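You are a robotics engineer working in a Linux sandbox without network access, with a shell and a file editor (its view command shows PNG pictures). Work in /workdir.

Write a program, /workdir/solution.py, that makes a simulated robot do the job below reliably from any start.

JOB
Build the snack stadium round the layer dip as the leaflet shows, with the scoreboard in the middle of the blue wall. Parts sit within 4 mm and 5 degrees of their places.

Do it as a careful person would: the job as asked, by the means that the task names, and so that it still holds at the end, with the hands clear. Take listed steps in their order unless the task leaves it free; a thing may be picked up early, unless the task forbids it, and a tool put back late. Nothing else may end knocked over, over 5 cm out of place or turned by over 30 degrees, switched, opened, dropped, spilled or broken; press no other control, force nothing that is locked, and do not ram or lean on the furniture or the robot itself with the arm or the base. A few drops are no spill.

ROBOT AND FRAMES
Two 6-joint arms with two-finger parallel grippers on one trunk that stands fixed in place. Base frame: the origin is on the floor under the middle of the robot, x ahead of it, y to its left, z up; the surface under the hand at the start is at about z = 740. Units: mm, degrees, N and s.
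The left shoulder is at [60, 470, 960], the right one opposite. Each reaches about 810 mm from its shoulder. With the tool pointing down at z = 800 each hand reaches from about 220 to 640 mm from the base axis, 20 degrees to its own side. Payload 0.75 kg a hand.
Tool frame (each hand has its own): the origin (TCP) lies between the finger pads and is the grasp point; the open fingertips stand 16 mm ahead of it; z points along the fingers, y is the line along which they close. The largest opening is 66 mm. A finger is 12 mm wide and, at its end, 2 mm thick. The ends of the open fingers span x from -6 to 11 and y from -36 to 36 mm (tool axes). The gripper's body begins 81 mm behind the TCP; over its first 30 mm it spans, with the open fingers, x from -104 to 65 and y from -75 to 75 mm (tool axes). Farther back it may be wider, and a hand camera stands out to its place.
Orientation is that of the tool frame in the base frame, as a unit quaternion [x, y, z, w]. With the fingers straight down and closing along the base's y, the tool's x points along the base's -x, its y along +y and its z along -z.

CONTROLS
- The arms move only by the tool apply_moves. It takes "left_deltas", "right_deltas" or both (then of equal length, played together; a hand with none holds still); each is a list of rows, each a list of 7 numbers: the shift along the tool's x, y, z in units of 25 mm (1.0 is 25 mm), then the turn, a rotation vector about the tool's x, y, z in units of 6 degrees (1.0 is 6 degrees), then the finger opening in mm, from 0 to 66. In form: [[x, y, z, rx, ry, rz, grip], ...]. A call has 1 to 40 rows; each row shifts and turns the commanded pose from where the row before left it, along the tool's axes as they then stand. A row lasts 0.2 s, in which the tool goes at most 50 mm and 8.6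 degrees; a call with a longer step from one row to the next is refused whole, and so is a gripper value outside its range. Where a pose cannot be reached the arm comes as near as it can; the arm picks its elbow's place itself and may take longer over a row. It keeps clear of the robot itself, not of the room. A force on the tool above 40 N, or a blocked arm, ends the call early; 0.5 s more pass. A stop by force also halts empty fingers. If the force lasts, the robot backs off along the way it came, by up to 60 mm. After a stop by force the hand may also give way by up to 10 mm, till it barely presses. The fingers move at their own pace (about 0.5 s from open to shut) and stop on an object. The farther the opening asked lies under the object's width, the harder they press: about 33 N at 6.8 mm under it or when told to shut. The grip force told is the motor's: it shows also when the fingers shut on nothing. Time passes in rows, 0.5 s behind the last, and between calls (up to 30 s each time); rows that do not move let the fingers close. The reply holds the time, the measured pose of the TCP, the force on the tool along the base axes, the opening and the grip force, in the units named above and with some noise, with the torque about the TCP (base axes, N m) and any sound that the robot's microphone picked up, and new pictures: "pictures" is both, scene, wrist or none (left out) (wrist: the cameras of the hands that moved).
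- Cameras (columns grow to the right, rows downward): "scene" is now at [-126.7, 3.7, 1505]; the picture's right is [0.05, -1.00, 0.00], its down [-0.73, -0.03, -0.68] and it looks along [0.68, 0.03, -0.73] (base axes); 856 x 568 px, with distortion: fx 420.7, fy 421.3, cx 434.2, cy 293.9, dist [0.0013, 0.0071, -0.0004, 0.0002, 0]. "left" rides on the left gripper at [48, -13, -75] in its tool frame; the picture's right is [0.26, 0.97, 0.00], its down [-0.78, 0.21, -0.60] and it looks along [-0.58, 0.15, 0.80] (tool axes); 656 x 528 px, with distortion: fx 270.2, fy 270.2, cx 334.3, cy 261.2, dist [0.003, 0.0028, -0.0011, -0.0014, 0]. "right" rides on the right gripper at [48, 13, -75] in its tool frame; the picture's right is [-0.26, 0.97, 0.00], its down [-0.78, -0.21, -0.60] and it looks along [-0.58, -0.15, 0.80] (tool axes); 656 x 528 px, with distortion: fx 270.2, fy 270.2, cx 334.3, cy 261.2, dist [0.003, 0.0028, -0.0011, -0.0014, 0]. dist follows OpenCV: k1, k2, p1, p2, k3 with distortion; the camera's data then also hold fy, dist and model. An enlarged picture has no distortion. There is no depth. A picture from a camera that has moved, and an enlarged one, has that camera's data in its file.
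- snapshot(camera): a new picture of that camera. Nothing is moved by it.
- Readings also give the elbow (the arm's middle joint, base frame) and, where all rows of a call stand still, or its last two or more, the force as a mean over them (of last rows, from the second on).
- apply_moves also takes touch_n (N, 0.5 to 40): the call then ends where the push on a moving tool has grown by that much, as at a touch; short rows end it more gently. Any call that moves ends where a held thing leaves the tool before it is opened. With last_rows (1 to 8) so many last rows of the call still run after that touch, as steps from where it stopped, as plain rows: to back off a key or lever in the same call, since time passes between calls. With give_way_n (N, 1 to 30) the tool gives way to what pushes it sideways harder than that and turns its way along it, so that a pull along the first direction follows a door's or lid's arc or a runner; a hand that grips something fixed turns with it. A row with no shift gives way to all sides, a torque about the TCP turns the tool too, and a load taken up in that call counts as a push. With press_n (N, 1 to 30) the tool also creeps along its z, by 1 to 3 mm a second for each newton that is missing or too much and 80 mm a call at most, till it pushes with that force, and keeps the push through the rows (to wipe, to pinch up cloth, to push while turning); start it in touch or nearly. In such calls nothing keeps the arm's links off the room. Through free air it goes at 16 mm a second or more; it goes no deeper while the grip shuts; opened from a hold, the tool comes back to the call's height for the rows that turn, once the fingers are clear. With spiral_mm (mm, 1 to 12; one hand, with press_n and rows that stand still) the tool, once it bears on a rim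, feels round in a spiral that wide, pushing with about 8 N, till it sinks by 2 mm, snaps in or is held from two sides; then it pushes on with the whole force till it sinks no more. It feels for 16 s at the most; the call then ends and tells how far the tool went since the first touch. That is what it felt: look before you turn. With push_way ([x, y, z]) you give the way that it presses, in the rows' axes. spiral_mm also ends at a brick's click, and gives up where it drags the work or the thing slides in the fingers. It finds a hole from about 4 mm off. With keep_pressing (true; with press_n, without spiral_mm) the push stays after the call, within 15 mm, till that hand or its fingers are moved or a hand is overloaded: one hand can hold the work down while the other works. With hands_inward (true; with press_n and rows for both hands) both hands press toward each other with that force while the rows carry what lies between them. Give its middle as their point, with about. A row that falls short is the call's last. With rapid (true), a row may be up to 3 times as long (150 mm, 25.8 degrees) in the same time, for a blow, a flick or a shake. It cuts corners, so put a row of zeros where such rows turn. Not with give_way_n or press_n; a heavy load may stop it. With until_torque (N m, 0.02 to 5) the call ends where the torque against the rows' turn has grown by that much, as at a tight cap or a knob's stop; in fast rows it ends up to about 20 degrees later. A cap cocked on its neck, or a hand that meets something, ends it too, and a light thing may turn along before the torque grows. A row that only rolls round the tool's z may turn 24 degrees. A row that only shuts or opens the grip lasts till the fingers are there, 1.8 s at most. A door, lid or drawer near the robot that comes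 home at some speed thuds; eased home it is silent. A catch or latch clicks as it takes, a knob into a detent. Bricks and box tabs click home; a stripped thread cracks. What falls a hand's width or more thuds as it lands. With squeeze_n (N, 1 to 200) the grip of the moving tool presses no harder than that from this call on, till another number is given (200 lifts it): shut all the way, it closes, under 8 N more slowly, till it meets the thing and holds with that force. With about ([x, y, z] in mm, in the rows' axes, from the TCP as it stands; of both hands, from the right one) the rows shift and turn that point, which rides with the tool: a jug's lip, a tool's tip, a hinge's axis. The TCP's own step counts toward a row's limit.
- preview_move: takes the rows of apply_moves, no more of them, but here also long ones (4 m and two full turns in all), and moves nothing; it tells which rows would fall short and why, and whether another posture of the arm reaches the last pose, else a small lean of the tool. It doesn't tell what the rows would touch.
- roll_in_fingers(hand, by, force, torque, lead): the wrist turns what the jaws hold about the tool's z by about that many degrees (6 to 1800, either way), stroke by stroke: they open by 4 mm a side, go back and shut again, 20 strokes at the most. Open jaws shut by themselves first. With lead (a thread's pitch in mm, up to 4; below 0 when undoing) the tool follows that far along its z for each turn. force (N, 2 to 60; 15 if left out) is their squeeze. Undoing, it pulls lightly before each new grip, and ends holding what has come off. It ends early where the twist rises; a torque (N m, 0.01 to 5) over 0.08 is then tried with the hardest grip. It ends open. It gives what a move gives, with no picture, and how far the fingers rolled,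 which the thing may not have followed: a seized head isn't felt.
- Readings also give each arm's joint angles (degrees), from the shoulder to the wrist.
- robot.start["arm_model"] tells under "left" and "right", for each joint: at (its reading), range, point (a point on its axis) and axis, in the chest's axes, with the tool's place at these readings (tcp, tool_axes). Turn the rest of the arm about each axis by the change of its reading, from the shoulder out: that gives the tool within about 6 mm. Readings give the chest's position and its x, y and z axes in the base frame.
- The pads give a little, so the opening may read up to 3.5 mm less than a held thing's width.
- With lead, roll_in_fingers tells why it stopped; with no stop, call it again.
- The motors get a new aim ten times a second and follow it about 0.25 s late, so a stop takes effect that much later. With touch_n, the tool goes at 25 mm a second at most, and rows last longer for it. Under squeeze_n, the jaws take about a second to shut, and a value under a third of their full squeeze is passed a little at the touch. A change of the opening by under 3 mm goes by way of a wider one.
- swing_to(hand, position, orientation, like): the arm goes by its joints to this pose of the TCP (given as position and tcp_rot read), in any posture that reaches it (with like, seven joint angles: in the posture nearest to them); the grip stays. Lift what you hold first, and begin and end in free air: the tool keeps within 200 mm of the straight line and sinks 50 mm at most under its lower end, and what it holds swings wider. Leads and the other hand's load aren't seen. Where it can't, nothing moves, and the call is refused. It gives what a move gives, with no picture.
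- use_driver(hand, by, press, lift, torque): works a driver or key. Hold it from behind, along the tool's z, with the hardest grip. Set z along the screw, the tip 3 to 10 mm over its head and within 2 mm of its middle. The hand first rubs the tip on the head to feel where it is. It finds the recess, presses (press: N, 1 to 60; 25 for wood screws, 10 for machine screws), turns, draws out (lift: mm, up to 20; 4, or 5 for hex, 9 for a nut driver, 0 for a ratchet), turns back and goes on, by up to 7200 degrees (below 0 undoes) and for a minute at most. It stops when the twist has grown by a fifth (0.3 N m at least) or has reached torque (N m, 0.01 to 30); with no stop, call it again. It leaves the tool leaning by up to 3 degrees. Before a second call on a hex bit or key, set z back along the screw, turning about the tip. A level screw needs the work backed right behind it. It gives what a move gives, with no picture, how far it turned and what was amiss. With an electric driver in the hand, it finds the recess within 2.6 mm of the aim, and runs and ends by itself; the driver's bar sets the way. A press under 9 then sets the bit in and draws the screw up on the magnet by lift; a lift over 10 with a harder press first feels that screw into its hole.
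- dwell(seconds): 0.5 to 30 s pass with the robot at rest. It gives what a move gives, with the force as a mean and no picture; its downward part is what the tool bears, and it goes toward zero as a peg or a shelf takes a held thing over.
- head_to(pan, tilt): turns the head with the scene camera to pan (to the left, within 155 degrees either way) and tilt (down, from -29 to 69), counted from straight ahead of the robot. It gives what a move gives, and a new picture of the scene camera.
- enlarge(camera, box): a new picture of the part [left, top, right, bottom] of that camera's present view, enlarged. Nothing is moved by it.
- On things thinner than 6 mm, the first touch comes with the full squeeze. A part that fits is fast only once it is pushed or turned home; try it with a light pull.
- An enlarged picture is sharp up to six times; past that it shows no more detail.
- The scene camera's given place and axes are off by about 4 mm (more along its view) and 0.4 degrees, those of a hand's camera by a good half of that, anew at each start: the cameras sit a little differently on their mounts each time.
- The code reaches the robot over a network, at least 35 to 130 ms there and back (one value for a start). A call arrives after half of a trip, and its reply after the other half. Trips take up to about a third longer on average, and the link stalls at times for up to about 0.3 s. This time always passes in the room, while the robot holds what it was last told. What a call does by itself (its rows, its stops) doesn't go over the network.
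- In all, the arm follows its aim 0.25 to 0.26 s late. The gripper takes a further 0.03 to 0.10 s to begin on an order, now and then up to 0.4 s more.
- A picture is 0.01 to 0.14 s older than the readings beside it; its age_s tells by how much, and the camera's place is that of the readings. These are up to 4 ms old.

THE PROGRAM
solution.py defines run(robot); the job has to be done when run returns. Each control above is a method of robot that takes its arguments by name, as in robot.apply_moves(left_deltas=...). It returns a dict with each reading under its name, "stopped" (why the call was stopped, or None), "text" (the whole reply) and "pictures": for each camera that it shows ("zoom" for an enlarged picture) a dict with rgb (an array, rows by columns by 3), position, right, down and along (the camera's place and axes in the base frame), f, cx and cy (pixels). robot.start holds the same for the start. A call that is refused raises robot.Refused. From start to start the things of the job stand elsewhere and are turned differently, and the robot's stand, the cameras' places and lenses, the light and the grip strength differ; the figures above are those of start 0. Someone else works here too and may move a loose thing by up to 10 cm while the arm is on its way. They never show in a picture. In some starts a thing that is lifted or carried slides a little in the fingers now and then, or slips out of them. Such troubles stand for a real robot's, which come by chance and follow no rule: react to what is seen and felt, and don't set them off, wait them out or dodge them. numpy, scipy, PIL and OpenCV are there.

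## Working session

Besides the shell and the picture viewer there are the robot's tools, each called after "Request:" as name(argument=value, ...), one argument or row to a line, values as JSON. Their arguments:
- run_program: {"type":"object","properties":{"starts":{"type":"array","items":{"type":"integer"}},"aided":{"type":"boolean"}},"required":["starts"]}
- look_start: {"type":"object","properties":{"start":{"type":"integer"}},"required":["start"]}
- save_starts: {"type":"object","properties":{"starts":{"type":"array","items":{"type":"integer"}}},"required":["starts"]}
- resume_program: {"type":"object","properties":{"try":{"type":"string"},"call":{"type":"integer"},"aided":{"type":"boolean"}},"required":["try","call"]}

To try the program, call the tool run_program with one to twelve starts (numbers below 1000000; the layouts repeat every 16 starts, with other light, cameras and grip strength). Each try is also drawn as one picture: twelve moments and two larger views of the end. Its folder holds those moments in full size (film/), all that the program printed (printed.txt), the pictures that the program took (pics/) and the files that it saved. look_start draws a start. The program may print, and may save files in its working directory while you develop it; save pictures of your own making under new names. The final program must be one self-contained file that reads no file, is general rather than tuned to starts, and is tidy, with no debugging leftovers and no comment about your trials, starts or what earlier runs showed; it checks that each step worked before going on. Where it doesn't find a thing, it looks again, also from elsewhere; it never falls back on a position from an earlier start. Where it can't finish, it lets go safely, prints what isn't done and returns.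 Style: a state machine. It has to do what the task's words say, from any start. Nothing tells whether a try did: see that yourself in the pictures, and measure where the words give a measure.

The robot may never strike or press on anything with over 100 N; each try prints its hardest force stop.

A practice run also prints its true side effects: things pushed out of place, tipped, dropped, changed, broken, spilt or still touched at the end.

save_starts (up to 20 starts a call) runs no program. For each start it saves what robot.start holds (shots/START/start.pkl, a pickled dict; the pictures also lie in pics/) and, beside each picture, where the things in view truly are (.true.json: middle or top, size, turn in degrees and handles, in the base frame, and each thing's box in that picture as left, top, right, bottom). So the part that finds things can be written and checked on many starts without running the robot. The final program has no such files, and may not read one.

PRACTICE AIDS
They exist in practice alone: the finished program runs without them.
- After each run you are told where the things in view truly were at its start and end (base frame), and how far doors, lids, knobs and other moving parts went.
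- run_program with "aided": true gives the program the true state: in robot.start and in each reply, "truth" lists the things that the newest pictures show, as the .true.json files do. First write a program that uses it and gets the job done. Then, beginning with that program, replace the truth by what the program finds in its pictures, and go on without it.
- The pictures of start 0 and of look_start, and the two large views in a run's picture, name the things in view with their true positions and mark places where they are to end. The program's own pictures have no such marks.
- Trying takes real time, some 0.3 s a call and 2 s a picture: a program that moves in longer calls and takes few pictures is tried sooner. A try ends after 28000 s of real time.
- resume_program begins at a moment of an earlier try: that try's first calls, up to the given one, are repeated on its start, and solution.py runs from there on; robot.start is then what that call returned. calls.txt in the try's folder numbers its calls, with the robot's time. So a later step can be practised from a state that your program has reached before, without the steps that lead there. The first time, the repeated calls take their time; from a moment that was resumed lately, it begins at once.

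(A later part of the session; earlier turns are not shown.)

View /workdir/v/a.jpg

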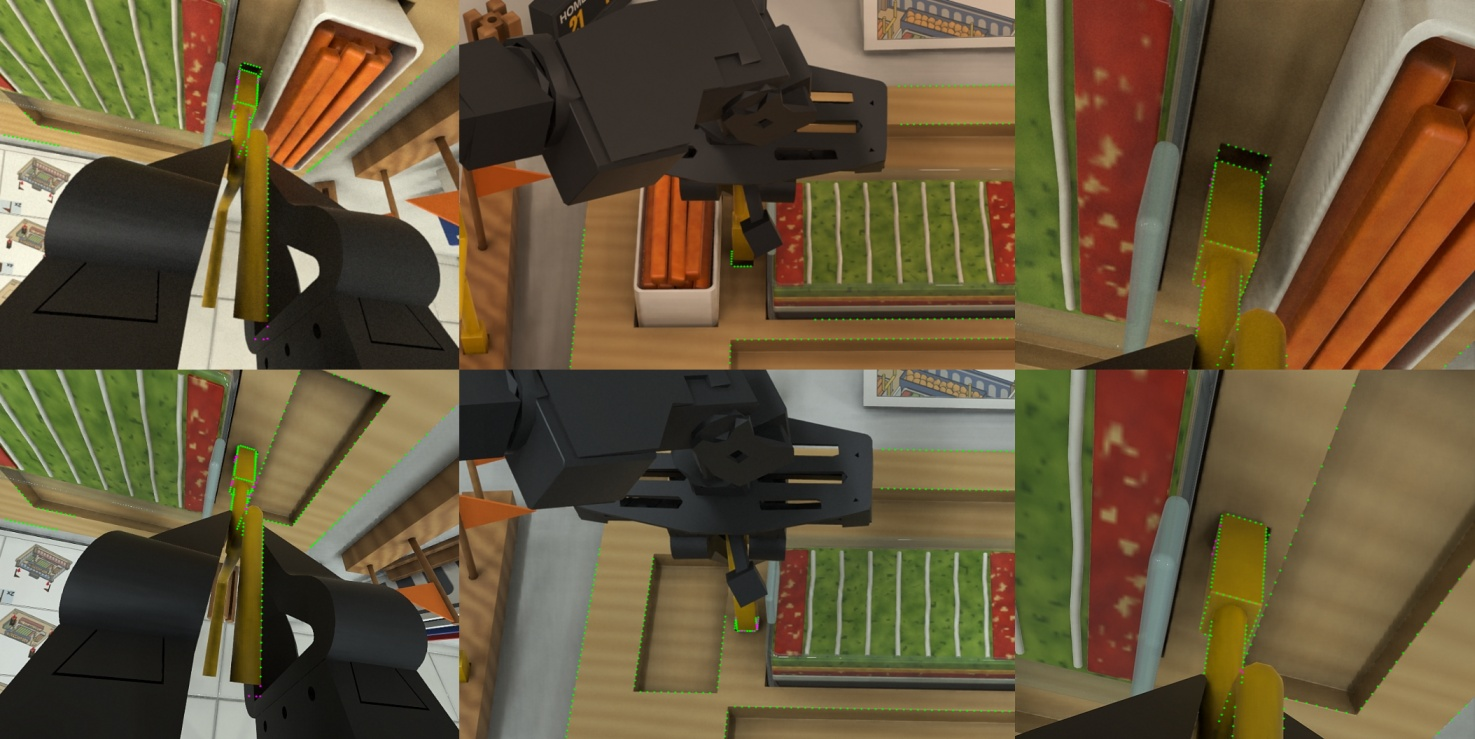

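```bash
cd /workdir; wc -l src/*.py; ls runs | tail -5; cat src/p8_builder.py
```

```text
    96 src/p0_geometry.py
   119 src/p1_shapes.py
   132 src/p2_parts.py
   297 src/p3_vision.py
    92 src/p3b_search.py
    98 src/p4_kinematics.py
    82 src/p4b_gripper.py
   268 src/p5_arm.py
   170 src/p5b_kit.py
   334 src/p6_world.py
    88 src/p7_motion.py
   162 src/p7b_planner.py
   197 src/p7c_foreman.py
    39 src/p7d_aiming.py
   472 src/p8_builder.py
  2646 total
018_start14
019_start14
019_start5
019_start6
019_start7
# ---------------------------------------------------------------------------
# The state machine
# ---------------------------------------------------------------------------

BASE_DOUBT = spread((1.5, 1.5, 0), (0, 0, 0.4))
SEATED_DOUBT = spread((0.8, 0.8, 0.3), (0.4, 0.4, 2))
LEFT_DOUBT = spread((1.2, 1.2, 2), (1.5, 1.5, 2))
HOVER = 7.0
DIPS = (6.0, 9.0)
MOST_LAG = 6.0
MOST_SHAKES = 18
SEARCH_OFFSETS = 1.2 * np.array([(0, 0), (0, 0), (0, 0), (1, 0), (-1, 0), (0, 1), (0, -1), (0, 0),
                                 (1, 1), (-1, -1), (1, -1), (-1, 1)])
MOST_SETBACKS = 8

# Views of the base for calibrating an arm: heading, tilt, distance and the aim's offset to the arm's side.
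CALIBRATION_VIEWS = [(0, 0, 200, 120), (-60, 15, 190, 90), (60, 20, 190, 90), (0, 35, 220, 0), (-115, -10, 170, 120), (90, 0, 170, 140)]


class State(Enum):
    SURVEY = auto()
    CALIBRATE = auto()
    CHOOSE = auto()
    APPROACH = auto()
    GRASP = auto()
    DRAG = auto()
    LIFT = auto()
    ROUTE = auto()
    MEET = auto()
    TAKE_OVER = auto()
    CARRY = auto()
    ALIGN = auto()
    PECK = auto()
    PUSH = auto()
    BACK_OFF = auto()
    RELEASE = auto()
    SET_DOWN = auto()
    RECOVER = auto()
    SEARCH = auto()
    INSPECT = auto()
    GIVE_UP = auto()
    DONE = auto()


class Builder:
    """Each state is a method of its name that returns the next state."""

    def __init__(self, robot):
        self.robot = robot
        self.world = World(robot)
        self.foreman = Foreman(self.world)
        self.errand = None
        self.setbacks = 0

    def run(self, state=State.SURVEY):
        while state is not State.DONE:
            try:
                state = getattr(self, state.name.lower())()
            except (Setback, self.robot.Refused) as setback:
                print(f"{state.name}: {setback}")
                self.setbacks += 1
                state = State.RECOVER if self.setbacks < MOST_SETBACKS else State.GIVE_UP

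    # What the states share

    @property
    def part(self):
        return self.errand.part

    @property
    def move(self):
        return self.errand.move

    @property
    def arm(self):
        return self.errand.move.arm

    def travel(self, arm, tool):
        arm.assume(arm.errors)
        Pilot(self.world, arm).go(tool)

    def park(self, arm):
        if max(gap_between(arm.world, arm.parked)) > 30:
            self.travel(arm, arm.parked)
        if not arm.synced:
            arm.sync(arm.q)

    def observe(self, arms, doubts, focus):
        """Correct some parts, the first of which must show, from these hands' cameras and the head's."""
        pictures = [self.world.hand_picture(arm) for arm in arms] + [self.world.scene_picture(focus)]
        self.world.confirm(pictures, {**doubts, **{arm: HAND_DOUBT for arm in arms}})
        return pictures[-1]

    def observe_target(self, focus):
        """Look at the part that a hand is about to take, and aim the move at it."""
        part = self.part
        if part.on in self.world.arms:
            picture = self.observe(self.world.arms, {part: part.hold_doubt()}, focus)
        else:
            picture = self.observe([self.arm], {part: STANDING_DOUBT}, focus)
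        self.move.place = part.world
        return picture

    def observe_hold(self):
        self.observe([self.part.on], {self.part: self.part.hold_doubt()}, self.part.corners)

    def observe_seat(self, close=False):
        """Look at the part together with what it goes into; closely, if its foot is small."""
        world, part, seat = self.world, self.part, self.errand.seat
        doubts = {part: part.hold_doubt() if part.on is self.arm else LEFT_DOUBT}
        if seat.depth:
            doubts.update({world.base: BASE_DOUBT, **{host.part: SEATED_DOUBT for host in seat.hosts}})
        pictures = [world.hand_picture(self.arm),
                    world.scene_picture(np.vstack([part.corners, carry(self.goal, part.shape.corners)]))]
        if close and seat.depth and np.abs(part.sole).max() < 20:
            mouth = corners_of(box(20, 20, (seat.rim - 10, seat.rim + 30)))
            pictures.append(world.close_up(pictures[0], carry(self.goal, mouth)))
        world.confirm(pictures, {**doubts, self.arm: HAND_DOUBT})

    @property
    def goal(self):
        return self.errand.seat.goal(self.world.base) @ self.errand.turn

    @property
    def aim(self):
        """The goal, moved a little to each side in turn when the part keeps missing its socket."""
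        return self.goal @ upright(*np.multiply(SEARCH_OFFSETS[self.errand.misses], self.errand.seat.play))

    @property
    def aiming(self):
        return Aiming(self.part, self.errand.seat, self.aim)

    @property
    def heights(self):
        """How high the corners of the part's foot are over their places."""
        return carry(inverse(self.goal) @ self.part.world, self.part.sole)[:, 2]

    def tool_at(self, height):
        return shifted(self.aim, Z * height) @ inverse(self.part.place)

    def let_go(self, move):
        """Stop pressing, open the fingers and back out."""
        arm = move.arm
        arm.load = 0.0
        arm.relax()
        arm.set_grip(move.opening)
        near, far = (shifted(arm.world, move.way * distance) for distance in WAY_OUT[-2:])
        arm.line(arm.eased(near, 10), arm.eased(far, 30))

    # Getting ready

    def survey(self):
        world = self.world
        for arm in world.arms:
            arm.sync(arm.angles_for(arm.parked))
        world.aim_head()
        finder = Finder(world.panorama())
        world.find_base(finder)
        if world.base.place is None:
            raise Setback("the base is not to be seen")
        world.level_head(finder.picture)
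        world.find_lost(finder)
        return State.CALIBRATE

    def calibrate(self):
        world, base = self.world, self.world.base
        for arm in world.arms:
            bearing = np.arctan2(*(carry(base.world, -60 * arm.side * X) - arm.linkage.shoulder)[1::-1]) / DEG
            views = []
            for heading, tilt, distance, offset in CALIBRATION_VIEWS:
                turn = tool_turn(bearing + heading * arm.side, tilt)
                place = carry(base.world, (-offset * arm.side, -20, BASE_TOP)) - turn @ unit(Z - 0.2 * X) * distance
                place[2] = max(place[2], world.headroom + 20)
                self.travel(arm, arm.eased(pose(place, turn)))
                views += world.locate_camera(arm)
            if len(views) < 4:
                raise Setback(f"the {arm.hand} camera does not show the base well")
            arm.calibrate(views)
            self.park(arm)
        return State.CHOOSE

    def choose(self):
        seat = next((seat for seat in self.world.seats if seat.part is None), None)
        if seat is None:
            return State.INSPECT
        self.errand = self.foreman.next_errand(seat)
        if self.errand is None:
            raise Setback(f"no {seat.kind.name} can be brought to its place")
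        return State.APPROACH

    # Taking a part

    def approach(self):
        """Bring the open hand to where it sees the part, and check that nothing has been moved."""
        world, arm, part, planned = self.world, self.arm, self.part, self.move.place
        if part.on not in world.arms:
            self.park(world.other(arm))
        hover = self.move.backed(WAY_OUT[-1])
        self.travel(arm, arm.eased(shifted(hover, Z * max(0.0, TABLE + 115 - hover[2, 3]))))
        arm.set_grip(self.move.opening)
        if part.on in world.arms:
            self.observe_target(part.corners)
            return State.GRASP
        picture = self.observe_target(carry(pose(self.move.tool[:3, 3]), corners_of(box(90, 130, (-30, 30)))))
        near = [other for other in world.known if other is not part and other.kind.loose and other.on is None]
        for other in world.recheck(picture, near):
            raise Setback(f"the {other.name} has been moved")
        if max(gap_between(planned, part.world)) > 10:
            return State.CHOOSE
        return State.GRASP

    def grasp(self):
        world, arm, part, move = self.world, self.arm, self.part, self.move
        distances = np.arange(15.0, WAY_OUT[-1] + 1, 5)
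        clear = Solids(solids_of([part])).gap(finger_boxes(0), move.backed(distances[:, None])) > 4
        distance = distances[np.argmax(clear) if clear.any() else -1]
        arm.line(*(arm.eased(move.backed(step), 30) for step in (max(distance, WAY_OUT[-2]), distance)))
        self.observe_target(part.corners)
        things = Solids(world.things() + world.other(arm).solids())
        if things.gap(hand_boxes(move.opening, arm.side), move.backed(WAY_OUT[:, None])).min() < -0.5:
            raise Setback(f"there is no room to grasp the {part.name}")
        arm.settle(arm.eased(move.backed(distance), 30), 1.5, 2)
        arm.line(move.tool, speed=0.15)
        arm.settle(move.tool, 1.5, 2)
        if gap_between(arm.world, move.tool)[0] > 4:
            raise Setback(f"the fingers do not get round the {part.name}")
        arm.set_grip(0.0)
        square = move.grasp.squared or move.grasp
        if not square.width - 6 < arm.width < move.grasp.width + 4:
            raise Setback(f"the fingers have not closed on the {part.name}")
        self.errand.held = square if arm.width < square.width + 1 else move.grasp
        if self.errand.end is not None:
            return State.DRAG
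        return State.TAKE_OVER if part.on in world.arms else State.LIFT

    def drag(self):
        world, arm, part, end = self.world, self.arm, self.part, self.errand.end
        riders = world.riders(part)
        for rider in riders:
            rider.move_to(part)
        part.shifts += 1
        arm.line(end @ inverse(part.world) @ arm.world, speed=0.1, learn=False)
        part.place = end
        for rider in riders:
            rider.move_to(None)
        self.let_go(self.move)
        self.foreman.reserved = []
        self.park(arm)
        picture = world.scene_picture(np.vstack([other.corners for other in (part, *riders)]))
        world.confirm([picture], {part: spread((4, 4, 0), (0, 0, 2))})
        world.recheck(picture, riders)
        return State.CHOOSE

    def lift(self):
        arm, part = self.arm, self.part
        held = self.errand.held
        part.take(arm, held, inverse(arm.world) @ part.world if held is self.move.grasp else inverse(held.tool))
        arm.load = part.kind.mass
        arm.line(arm.eased(shifted(arm.world, Z * part.rise), 10), speed=0.15)
        self.observe_hold()
        return State.ROUTE

    def route(self):
        """Decide, from how the part now sits in the hand, whether to put it down or to pass it on."""
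        world, errand, part = self.world, self.errand, self.part
        arm = part.on
        grasps = [part.grasp]
        if max(gap_between(part.grasp.tool, inverse(part.place))) > 4:
            grasps.insert(0, replace(part.grasp, tool=inverse(part.place)))
        move, planner = Move(), errand.planner
        for passes, held in itertools.product(range(max(errand.passes, 0), errand.passes + 1 if part.kind.pinches else 3), grasps):
            if planner and not move.arm:
                move = planner.onward(arm, held, planner.rate_puts(arm, [held])[0], passes)
        for held in grasps:
            if not move.arm and not part.kind.foot:
                move, errand.planner = self.foreman.spare_move(part, arm, held), None
                errand.seat = move.arm and Seat("spare place", part.kind, inverse(world.base.world) @ move.place, 0, (0, 0))
        if not move.arm:
            raise Setback(f"there is no way on for the {part.name}")
        errand.move = move
        if move.arm is not arm:
            errand.passes -= 1
            return State.MEET
        errand.turn = inverse(errand.seat.goal(world.base)) @ move.place
        return State.CARRY

    def meet(self):
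        self.park(self.arm)
        self.travel(self.part.on, self.move.place @ inverse(self.part.place))
        self.observe_hold()
        self.move.place = self.part.world
        return State.APPROACH

    def take_over(self):
        arm, part, giver = self.arm, self.part, self.part.on
        opening = min(part.grasp.width + 2 * PLAYS[0], WIDEST)
        part.take(arm, self.errand.held, inverse(arm.world) @ part.world)
        self.let_go(Move(arm=giver, opening=opening, way=-giver.world[:3, 2]))
        arm.load = part.kind.mass
        self.park(giver)
        self.observe_hold()
        return State.ROUTE

    # Seating a part

    def carry(self):
        arm, part, height = self.arm, self.part, self.errand.seat.depth + LIFT
        self.park(self.world.other(arm))
        hold = part.place
        self.travel(arm, Pilot(self.world, arm).climb(self.tool_at(height))[-1])
        self.observe_seat()
        if max(gap_between(inverse(hold), inverse(part.place))) > 4:
            return State.ROUTE
        Pilot(self.world, arm).sink(self.tool_at(height))
        self.observe_seat(close=True)
        return State.ALIGN if self.errand.seat.depth else State.SET_DOWN

    def align(self):
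        """Hover just over the socket, till a look shows the part lined up with it."""
        for _ in range(3):
            self.hover()
            self.observe_seat(close=True)
            if self.aiming.miss < 0.6:
                return State.PECK
        self.hover()
        return State.PECK

    def hover(self):
        arm, seat = self.arm, self.errand.seat
        for count in range(MOST_SHAKES):
            aiming, low = self.aiming, self.heights.min()
            if aiming.far and count % 6 < 2:
                over = arm.nodded(arm.reach(self.tool_at(seat.rim)), self.goal[:3, 3], seat.funnel + HOVER)
                arm.swing([over], 0.1)
            elif abs(low - seat.depth - HOVER - 1) > 4.5:
                arm.nod(self.goal[:3, 3], seat.depth + HOVER - low)
            elif aiming.miss > 0.4 + 0.02 * count:
                arm.shake(aiming.correction())
            else:
                return

    def peck(self):
        """Dip the foot into the socket, and see whether it has gone in or stands on the rim."""
        arm, rim = self.arm, self.errand.seat.rim
        for dip in DIPS:
            arm.nod(self.goal[:3, 3], rim - dip - self.heights.max(), learn=False)
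            lag = self.heights.max() - rim + dip
            self.observe_seat(close=True)
            if self.heights.max() < rim - 2:
                return State.PUSH
            if lag > 3.5:
                break
        return State.BACK_OFF

    def push(self):
        arm, rim = self.arm, self.errand.seat.rim
        for beyond in (2, 6):
            height = self.heights.mean()
            for height in np.linspace(height, -beyond, int(height / 16) + 2)[1:]:
                arm.line(self.tool_at(height), speed=0.15, learn=False)
                if self.heights.mean() > height + MOST_LAG:
                    break
            self.observe_seat(close=True)
            if self.heights.max() < min(rim - 6, 8):
                return State.RELEASE
        return State.BACK_OFF

    def back_off(self):
        arm, errand = self.arm, self.errand
        if self.heights.min() < errand.seat.rim - 8:
            arm.line(shifted(arm.world, Z * (errand.seat.rim - self.heights.min())), speed=0.15, learn=False)
        arm.nod(self.goal[:3, 3], errand.seat.depth + HOVER - self.heights.min())
        errand.misses = (errand.misses + 1) % len(SEARCH_OFFSETS)
        if not errand.misses:
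            raise Setback(f"the {self.part.name} does not go into its place")
        self.observe_seat(close=True)
        return State.ALIGN

    def release(self):
        world, part, seat = self.world, self.part, self.errand.seat
        part.on, part.place = world.base, inverse(world.base.world) @ self.goal
        part.rise = seat.depth + LIFT
        self.let_go(self.move)
        self.observe_seat()
        if not world.sits(part, seat):
            raise Setback(f"the {part.name} does not sit in its place")
        seat.part, self.setbacks = part, 0
        print(f"{seat.name}: placed")
        return State.CHOOSE

    def set_down(self):
        """Stand the part on a spare place of the table."""
        arm, part = self.arm, self.part
        arm.settle(self.tool_at(LIFT / 2), 1.5, 1)
        for beyond in (2, 5):
            if self.heights.min() > 0.7:
                arm.line(self.tool_at(-beyond), speed=0.1, learn=False)
        part.on, part.place = None, upright(*part.world[:2, 3], TABLE, yaw_of(part.world))
        part.shifts += 1
        part.rise = FREE_RISE
        self.let_go(self.move)
        self.observe([arm], {part: STANDING_DOUBT}, part.corners)
        return State.CHOOSE

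    # When things go wrong, and at the end

    def recover(self):
        """Find out what the hands hold, and get the empty ones clear."""
        world, errand = self.world, self.errand
        if errand is None:
            return State.SEARCH if world.base.place is not None else State.SURVEY
        part, move = errand.part, errand.move
        part.failed.append((move.arm, move.grasp))
        if part.on in world.arms and not self.still_held():
            part.on.load = 0.0
            part.on = part.place = None
        for arm in sorted(world.arms, key=lambda arm: arm is part.on):
            if arm is part.on:
                arm.line(*Pilot(world, arm).climb(arm.world), speed=0.2)
                if not arm.synced:
                    arm.sync(arm.q)
                return State.ROUTE
            if max(gap_between(arm.world, arm.parked)) > 30:
                self.let_go(move if arm is move.arm else Move(arm=arm, way=-arm.world[:3, 2]))
                self.park(arm)
        self.errand = None
        return State.SEARCH

    def still_held(self):
        arm = self.part.on
        if "left the tool" in (arm.reply["stopped"] or "") or arm.width < self.part.grasp.width - 7:
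            return False
        try:
            self.observe_hold()
        except Setback:
            return False
        return True

    def search(self):
        """Check where everything is, and look for what is lost."""
        world = self.world
        for arm in world.arms:
            self.park(arm)
        picture = world.panorama()
        world.confirm([picture], {world.base: BASE_DOUBT})
        for part in world.recheck(picture, [part for part in world.known if part.kind.loose]):
            world.forget(part)
        if world.lost:
            world.find_lost(Finder(picture))
        return State.CHOOSE

    def inspect(self):
        world = self.world
        for arm in world.arms:
            self.park(arm)
        seated = [seat.part for seat in world.seats]
        picture = world.scene_picture(np.vstack([part.corners for part in (world.base, *seated)]))
        world.confirm([picture], {world.base: BASE_DOUBT})
        gone = world.recheck(picture, seated)
        for seat in world.seats:
            if seat.part in gone or not world.sits(seat.part, seat):
                print(f"{seat.name}: seems to be out of place")
        print("The stadium is built.")
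        return State.DONE

    def give_up(self):
        print("Not done:", ", ".join(seat.name for seat in self.world.seats if seat.part is None))
        return State.DONE


def run(robot):
    Builder(robot).run()
```

```bash
cd /workdir; cat src/p5_arm.py src/p7d_aiming.py
```

```text
# ---------------------------------------------------------------------------
# An arm: its calibration, its friction and its moves
# ---------------------------------------------------------------------------

# Expected sizes of the joints' offsets, their sag for each N m, the camera's slip on its mount,
# the shift and tilt of the arm's stand, and the errors in the two long links.
ERROR_SIZES = np.r_[np.array([1, 1, 1.5, 2, 2, 3]) * DEG, np.array([0, 0.1, 0.2, 0.4, 0.4, 0]) * DEG,
                    np.full(3, 1.5), np.full(3, 0.25 * DEG), (7.0, 7.0, 4.0), np.array([0.6, 0.6, 0]) * DEG,
                    np.full(2, 1.5)]
ROW_LIMIT = (49.0, 8.4)
FINEST_STEP = np.array([0.015, 0.015, 0.02, 0.04, 0.04, 0.08]) * DEG

# For each joint: its friction, and its sag for each N m of the arm's own weight and of a load.
FRICTION = np.array([0.15, 0.21, 0.33, 0.15, 0.15, 0.17]) * DEG
OWN_SAG = np.array([0, 0.155, 0.09, 0.7, 0.8, 0]) * DEG
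LOAD_SAG = np.array([0, 0.4, 0.4, 2.7, 3.0, 0]) * DEG

# A dying oscillation, its size for each joint, and how widely the joint's rest after it scatters.
SHAKE = (-1, -1, 0.7, 0.7, -0.4, 0.2, 0, 0)
SHAKE_SIZE = np.array([0.4, 0, 0.6, 0.9, 0.9, 0.9]) * DEG
SCATTER = np.array([0.10, 0, 0.20, 0.11, 0.11, 0.16]) * DEG
SHOULDER = 1


class Setback(Exception):
    """A step did not work out."""


class Arm:
    def __init__(self, robot, hand):
        self.robot, self.hand = robot, hand
        self.side = 1 if hand == "left" else -1
        self.linkage = Linkage(robot.start, hand)
        first = Picture(robot.start["pictures"][hand])
        self.white = first.white
        self.mount = inverse(self.linkage.home) @ first.told
        self.assume(np.zeros(len(ERROR_SIZES)))
        self.grip = 66.0
        self.load = 0.0
        self.note(robot.start)
        self.aim, self.synced = self.q.copy(), False
        self.parked = pose((330, 640 * self.side, 1100), tool_turn(0))
        self.learned, self.way = np.zeros((2, 6)), np.zeros(6)

    def note(self, reply):
        self.reply = reply
        self.q = self.linkage.read(reply, self.hand)
        self.width = reply[self.hand + "_gripper_width"]

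    def note_camera(self, told):
        """The joints may have crept on since the last reading."""
        self.q = self.linkage.refined(self.q, 0.2 * DEG, told @ inverse(self.mount))

    def torques(self, q, load):
        """The pull of gravity on each joint, in N m."""
        tool, points, axes = self.linkage.links(q)
        masses = ((0.4 * points[1] + 0.6 * points[2], 0.8, 2), (0.5 * (points[2] + points[3]), 0.85, 3),
                  (points[3] + 80 * tool[:3, 2], 0.85, 6), (tool[:3, 3], load, 6))
        result = np.zeros(6)
        for place, mass, count in masses:
            lever = place - points[:count]
            result[:count] += (lever[:, 0] * axes[:count, 1] - lever[:, 1] * axes[:count, 0]) * mass * 9.81e-3
        return result

    def assume(self, errors):
        self.errors = errors
        self.eye = nudged(self.mount, errors[12:18])
        shoulder = pose(self.linkage.shoulder)
        self.stand = nudged(shoulder, errors[18:24]) @ inverse(shoulder)
        self.model = copy.copy(self.linkage)
        self.model.upper += errors[24]
        self.model.fore += errors[25]

    def bend(self, q):
        return self.errors[:6] + self.errors[6:12] * self.torques(q, self.load)

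    def pose_at(self, q):
        """Where the tool truly is when the motors read q."""
        return self.stand @ self.model.forward(q + self.bend(q))

    def angles_for(self, tool):
        q = self.model.solve(inverse(self.stand) @ tool)
        return q - self.bend(q - self.errors[:6])

    def reach(self, tool):
        """The angles for a pose, drawn in a little if it lies just out of reach."""
        inward = unit(self.linkage.shoulder - carry(tool, -self.linkage.hand * Z))
        for distance in np.arange(0, 20, 0.5):
            q = self.angles_for(shifted(tool, inward * distance))
            if self.crook(q) > 8:
                return q
        raise Setback(f"the {self.hand} arm cannot reach that far")

    def crook(self, q):
        """How far the elbow is from straight, in degrees."""
        return (q[..., 2] + self.linkage.kink) / DEG - 90

    @property
    def world(self):
        return self.pose_at(self.q)

    def link_solids(self, q):
        """The forearm and the upper arm, each as a box and its pose."""
        _, joints, axes = self.model.links(q + self.errors[:6])
        solids = []
        for a, b, half in ((joints[3], joints[2], 34), (joints[2], joints[1], 70)):
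            along = unit(b - a)
            frame = pose(a, np.column_stack([np.cross(axes[1], along), axes[1], along]))
            solids.append((box(half, 45, (-25, np.linalg.norm(b - a) + 30))[None], self.stand @ frame))
        return solids

    def solids(self):
        return [(hand_boxes(self.width, self.side), self.world), *self.link_solids(self.q)]

    def finger_pieces(self):
        return [carry(self.world, piece) for piece in finger_pieces(self.width)]

    def pieces(self):
        """Convex pieces of the fingers, the hand and the two long links, in the world."""
        solids = [(body_boxes(self.side), self.world), *self.link_solids(self.q)]
        return self.finger_pieces() + [carry(place, corners_of(block)) for boxes, place in solids for block in boxes]

    def strain(self, tools):
        """How awkward poses are for the arm: 0 for easy ones, infinite for those it cannot take."""
        q = self.model.solve(inverse(self.stand) @ tools) - self.errors[:6]
        crook, q = self.crook(q), q / DEG
        wrist = tools[..., :2, 3] - self.linkage.hand * tools[..., :2, 2] - self.linkage.shoulder[:2]
        needs = np.array([(45 - crook) / 28, (35 - q[..., 4]) / 23, (q[..., 4] - 108) / 14, (np.abs(q[..., 3]) - 80) / 55,
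                          (np.abs(q[..., 5]) - 145) / 24, (230 - np.linalg.norm(wrist, axis=-1)) / 70,
                          (np.abs(q[..., 1] + 17) - 76) / 10])
        return np.where((needs < 1).all(0), 4 * (np.maximum(needs, 0) ** 3).sum(0), np.inf)

    def eased(self, tool, most=200.0):
        """The pose drawn in, or pushed out, as far as the arm needs."""
        if self.strain(tool) < 2.5:
            return tool
        inward = unit((self.linkage.shoulder - tool[:3, 3]) * (1, 1, 0))
        steps = np.linspace(-most, most, 81)
        options = shifted(tool, np.outer(steps, inward))
        return options[np.argmin(np.clip(self.strain(options), 2.5, 1e3) + np.abs(steps) / 10)]

    def calibrate(self, views):
        """Fit the arm's errors to views: (angles, the camera's pose as seen, its covariance)."""
        slack = np.diag(np.r_[np.full(3, 0.15), np.full(3, 0.04 * DEG)] ** 2)
        weights = [np.linalg.inv(np.linalg.cholesky(0.1 * covariance + slack)) for _, _, covariance in views]

        def misses(values):
            self.assume(values * ERROR_SIZES)
            return np.concatenate([weight @ twist_between(self.pose_at(q) @ self.eye, camera)
                                   for (q, camera, _), weight in zip(views, weights)] + [values])

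        values = least_squares(misses, np.zeros(len(ERROR_SIZES)), max_nfev=8).x
        return np.linalg.norm(misses(values)[:6 * len(views)].reshape(-1, 6), axis=1)

    def band(self, q):
        """How far the aim must lie below and above each joint for it to move."""
        own, pull = self.torques(q, 0), self.torques(q, self.load)
        half = FRICTION + 0.07 * DEG * np.abs(pull) * (np.arange(6) == SHOULDER)
        middle = -own * OWN_SAG - (pull - own) * LOAD_SAG
        return np.array([middle - half, middle + half]) + self.learned

    def sync(self, q):
        """Swing to these angles, which also makes the robot's aim known."""
        tool = self.linkage.forward(q)
        like = np.insert(q * self.linkage.sign / DEG, 2, 0.0)
        self.note(self.robot.swing_to(hand=self.hand, position=tool[:3, 3].tolist(), like=like.tolist(),
                                      orientation=Rotation.from_matrix(tool[:3, :3]).as_quat().tolist()))
        self.aim, self.synced, self.way = q.copy(), True, np.zeros(6)

    def rows(self, aims):
        rows, last = [], self.aim
        for aim in aims:
            count = 1
            while True:
                tools = [self.linkage.forward(q) for q in np.linspace(last, aim, count + 1)]
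                if all((np.array(gap_between(a, b)) < ROW_LIMIT).all() for a, b in zip(tools, tools[1:])):
                    break
                count += 1
            rows += [row_between(a, b, self.grip) for a, b in zip(tools, tools[1:])]
            last = aim
        return rows

    def send(self, aims):
        """Play aims for the joints; after an early stop the robot's aim is only roughly known."""
        rows = self.rows(aims)
        while rows:
            part, rows = rows[:40], rows[40:]
            self.note(self.robot.apply_moves(**{self.hand + "_deltas": part}, pictures="none"))
            if self.reply["stopped"]:
                self.aim, self.synced = self.q.copy(), False
                raise Setback(f"the {self.hand} arm stopped: {self.reply['stopped']}")
        self.aim = aims[-1].copy()

        self.grip = opening
        self.send([self.aim] * 2)

    def relax(self):
        """Stop pressing, without moving."""
        band = self.band(self.q)
        self.send([self.q + np.clip(self.aim - self.q, *(band + band.mean(0)) / 2)])
        self.way = np.zeros(6)

    def follow(self, path, learn=True):
        """Go through joint angles, with the aim leading each joint by its friction."""
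        last, lead, run, aims = self.q, self.aim - self.q, np.zeros(6), []
        for q in path:
            low, high = self.band(q)
            step = (q - last) * (np.abs(q - last) > FINEST_STEP)
            last, run = last + step, np.where(run * step < 0, step, run + step)
            lead = np.where(run > 0, high, np.where(run < 0, low, lead))
            aims.append(last + lead)
        self.send(aims)
        self.way = np.where(run == 0, self.way, np.sign(run))
        if learn:
            short = np.clip(last - self.q, -0.7 * DEG, 0.7 * DEG) * (np.abs(run) > 0.5 * DEG)
            self.learn(np.where([run < 0, run > 0], 0.6, 0.3) * short)

    def learn(self, change):
        self.learned = np.clip(self.learned + change, -1.2 * DEG, 1.2 * DEG)

    def shake(self, change):
        """Turn some joints by less than their friction allows, and leave none on the verge of slipping."""
        moved, target = change != 0, self.q + change
        rest = np.where(moved, target + self.band(target).mean(0), self.aim - 0.7 * FRICTION * self.way)
        self.send([rest + moved * SHAKE_SIZE * swing for swing in SHAKE])
        self.way = np.zeros(6)
        self.learn(0.5 * moved * (target - self.q))

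    def nodded(self, q, point, rise):
        """The angles after the shoulder alone has raised a point in the hand."""
        return q + np.eye(6)[SHOULDER] * rise / self.linkage.jacobian(q, point)[2, SHOULDER]

    def nod(self, point, rise, learn=True):
        self.follow([self.nodded(self.q, point, rise * share) for share in (0.5, 1)], learn)

    def paced(self, corners, speed=1.0):
        """Rows along a line through joint angles that start and end gently."""
        corners = np.array([self.q, *corners])
        fine = np.concatenate([np.linspace(a, b, 8, endpoint=False) for a, b in zip(corners, corners[1:])]
                              + [corners[-1:]])
        tools = [self.linkage.forward(q) for q in fine]
        steps = [(np.array(gap_between(a, b)) / ROW_LIMIT).max() / 0.85 for a, b in zip(tools, tools[1:])]
        run = np.r_[0, np.cumsum(steps)] + 1e-9 * np.arange(len(fine))
        marks = [run[-1]]
        while marks[-1] > 0:
            marks.append(marks[-1] - min(speed, 0.03 + 1.2 * (run[-1] - marks[-1]), 0.25 + 0.5 * marks[-1]))
        return np.column_stack([np.interp(marks[-2::-1] + marks[:1], run, joint) for joint in fine.T])

    def swing(self, corners, speed=1.0, learn=True):
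        self.follow(self.paced(corners, speed), learn)

    def line(self, *tools, speed=0.3, learn=True):
        """Go through poses in straight lines."""
        path = []
        for start, end in zip((self.world, *tools), tools):
            twist = twist_between(start, end)
            count = int(np.linalg.norm(twist[:3]) / 15) + 1
            path += [self.reach(nudged(start, twist * k / count)) for k in range(1, count + 1)]
        self.swing(path, speed, learn)

    def settle(self, tool, tolerance, tries=3):
        """Correct in free air till the tool is within a tolerance, in mm and degrees."""
        for _ in range(tries):
            if max(gap_between(self.world, tool)) > tolerance:
                self.line(tool, speed=0.2)


# ---------------------------------------------------------------------------
# Aiming a held part at its socket
# ---------------------------------------------------------------------------

TRIMMING_JOINTS = [list(joints) for count in (1, 2, 3) for joints in itertools.combinations((0, 2, 3, 4, 5), count)]
DICE = np.random.default_rng(0).normal(size=(300, 6))


class Aiming:
    """Where a part's foot would cross the rim if the shoulder alone let it down, in parts of the socket's play."""

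    def __init__(self, part, seat, aim):
        arm, foot, small = part.on, part.sole, 1e-3

        def placed(q):
            return inverse(aim) @ arm.pose_at(q) @ part.place

        q, nod = arm.q, np.eye(6)[SHOULDER] * small
        q = q + nod * (seat.rim - placed(q)[2, 3]) / (placed(q + nod) - placed(q))[2, 3]
        offsets = carry(placed(q), foot) - foot
        slopes = np.array([carry(placed(q + step), foot) - foot - offsets for step in np.eye(6) * small]) / small
        arc = slopes[SHOULDER] / slopes[SHOULDER, :, 2:]
        crossing = (offsets - arc * (offsets[:, 2:] - seat.rim))[:, :2]
        self.misses = (crossing / seat.play).ravel()
        self.slopes = ((slopes - arc * slopes[..., 2:])[..., :2] / seat.play).reshape(6, -1)
        self.miss = np.abs(self.misses).max()
        self.far = np.abs(crossing).max() > 3.5 or lean_of(placed(q)) > 1.3

    def correction(self):
        """The change of a few joints that is most likely to line the part up, given how they scatter."""
        options = []
        for joints in TRIMMING_JOINTS:
            slopes, change = self.slopes[joints], np.zeros(6)
            change[joints] = np.linalg.solve(slopes @ slopes.T + np.eye(len(joints)) * (0.5 / DEG) ** 2, -slopes @ self.misses)
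            outcomes = self.misses + (change + DICE * SCATTER)[:, joints] @ slopes
            options.append((np.mean(1 / (1 + (np.abs(outcomes).max(1) / 0.4) ** 6)), change))
        return max(options, key=lambda option: option[0])[1]
```

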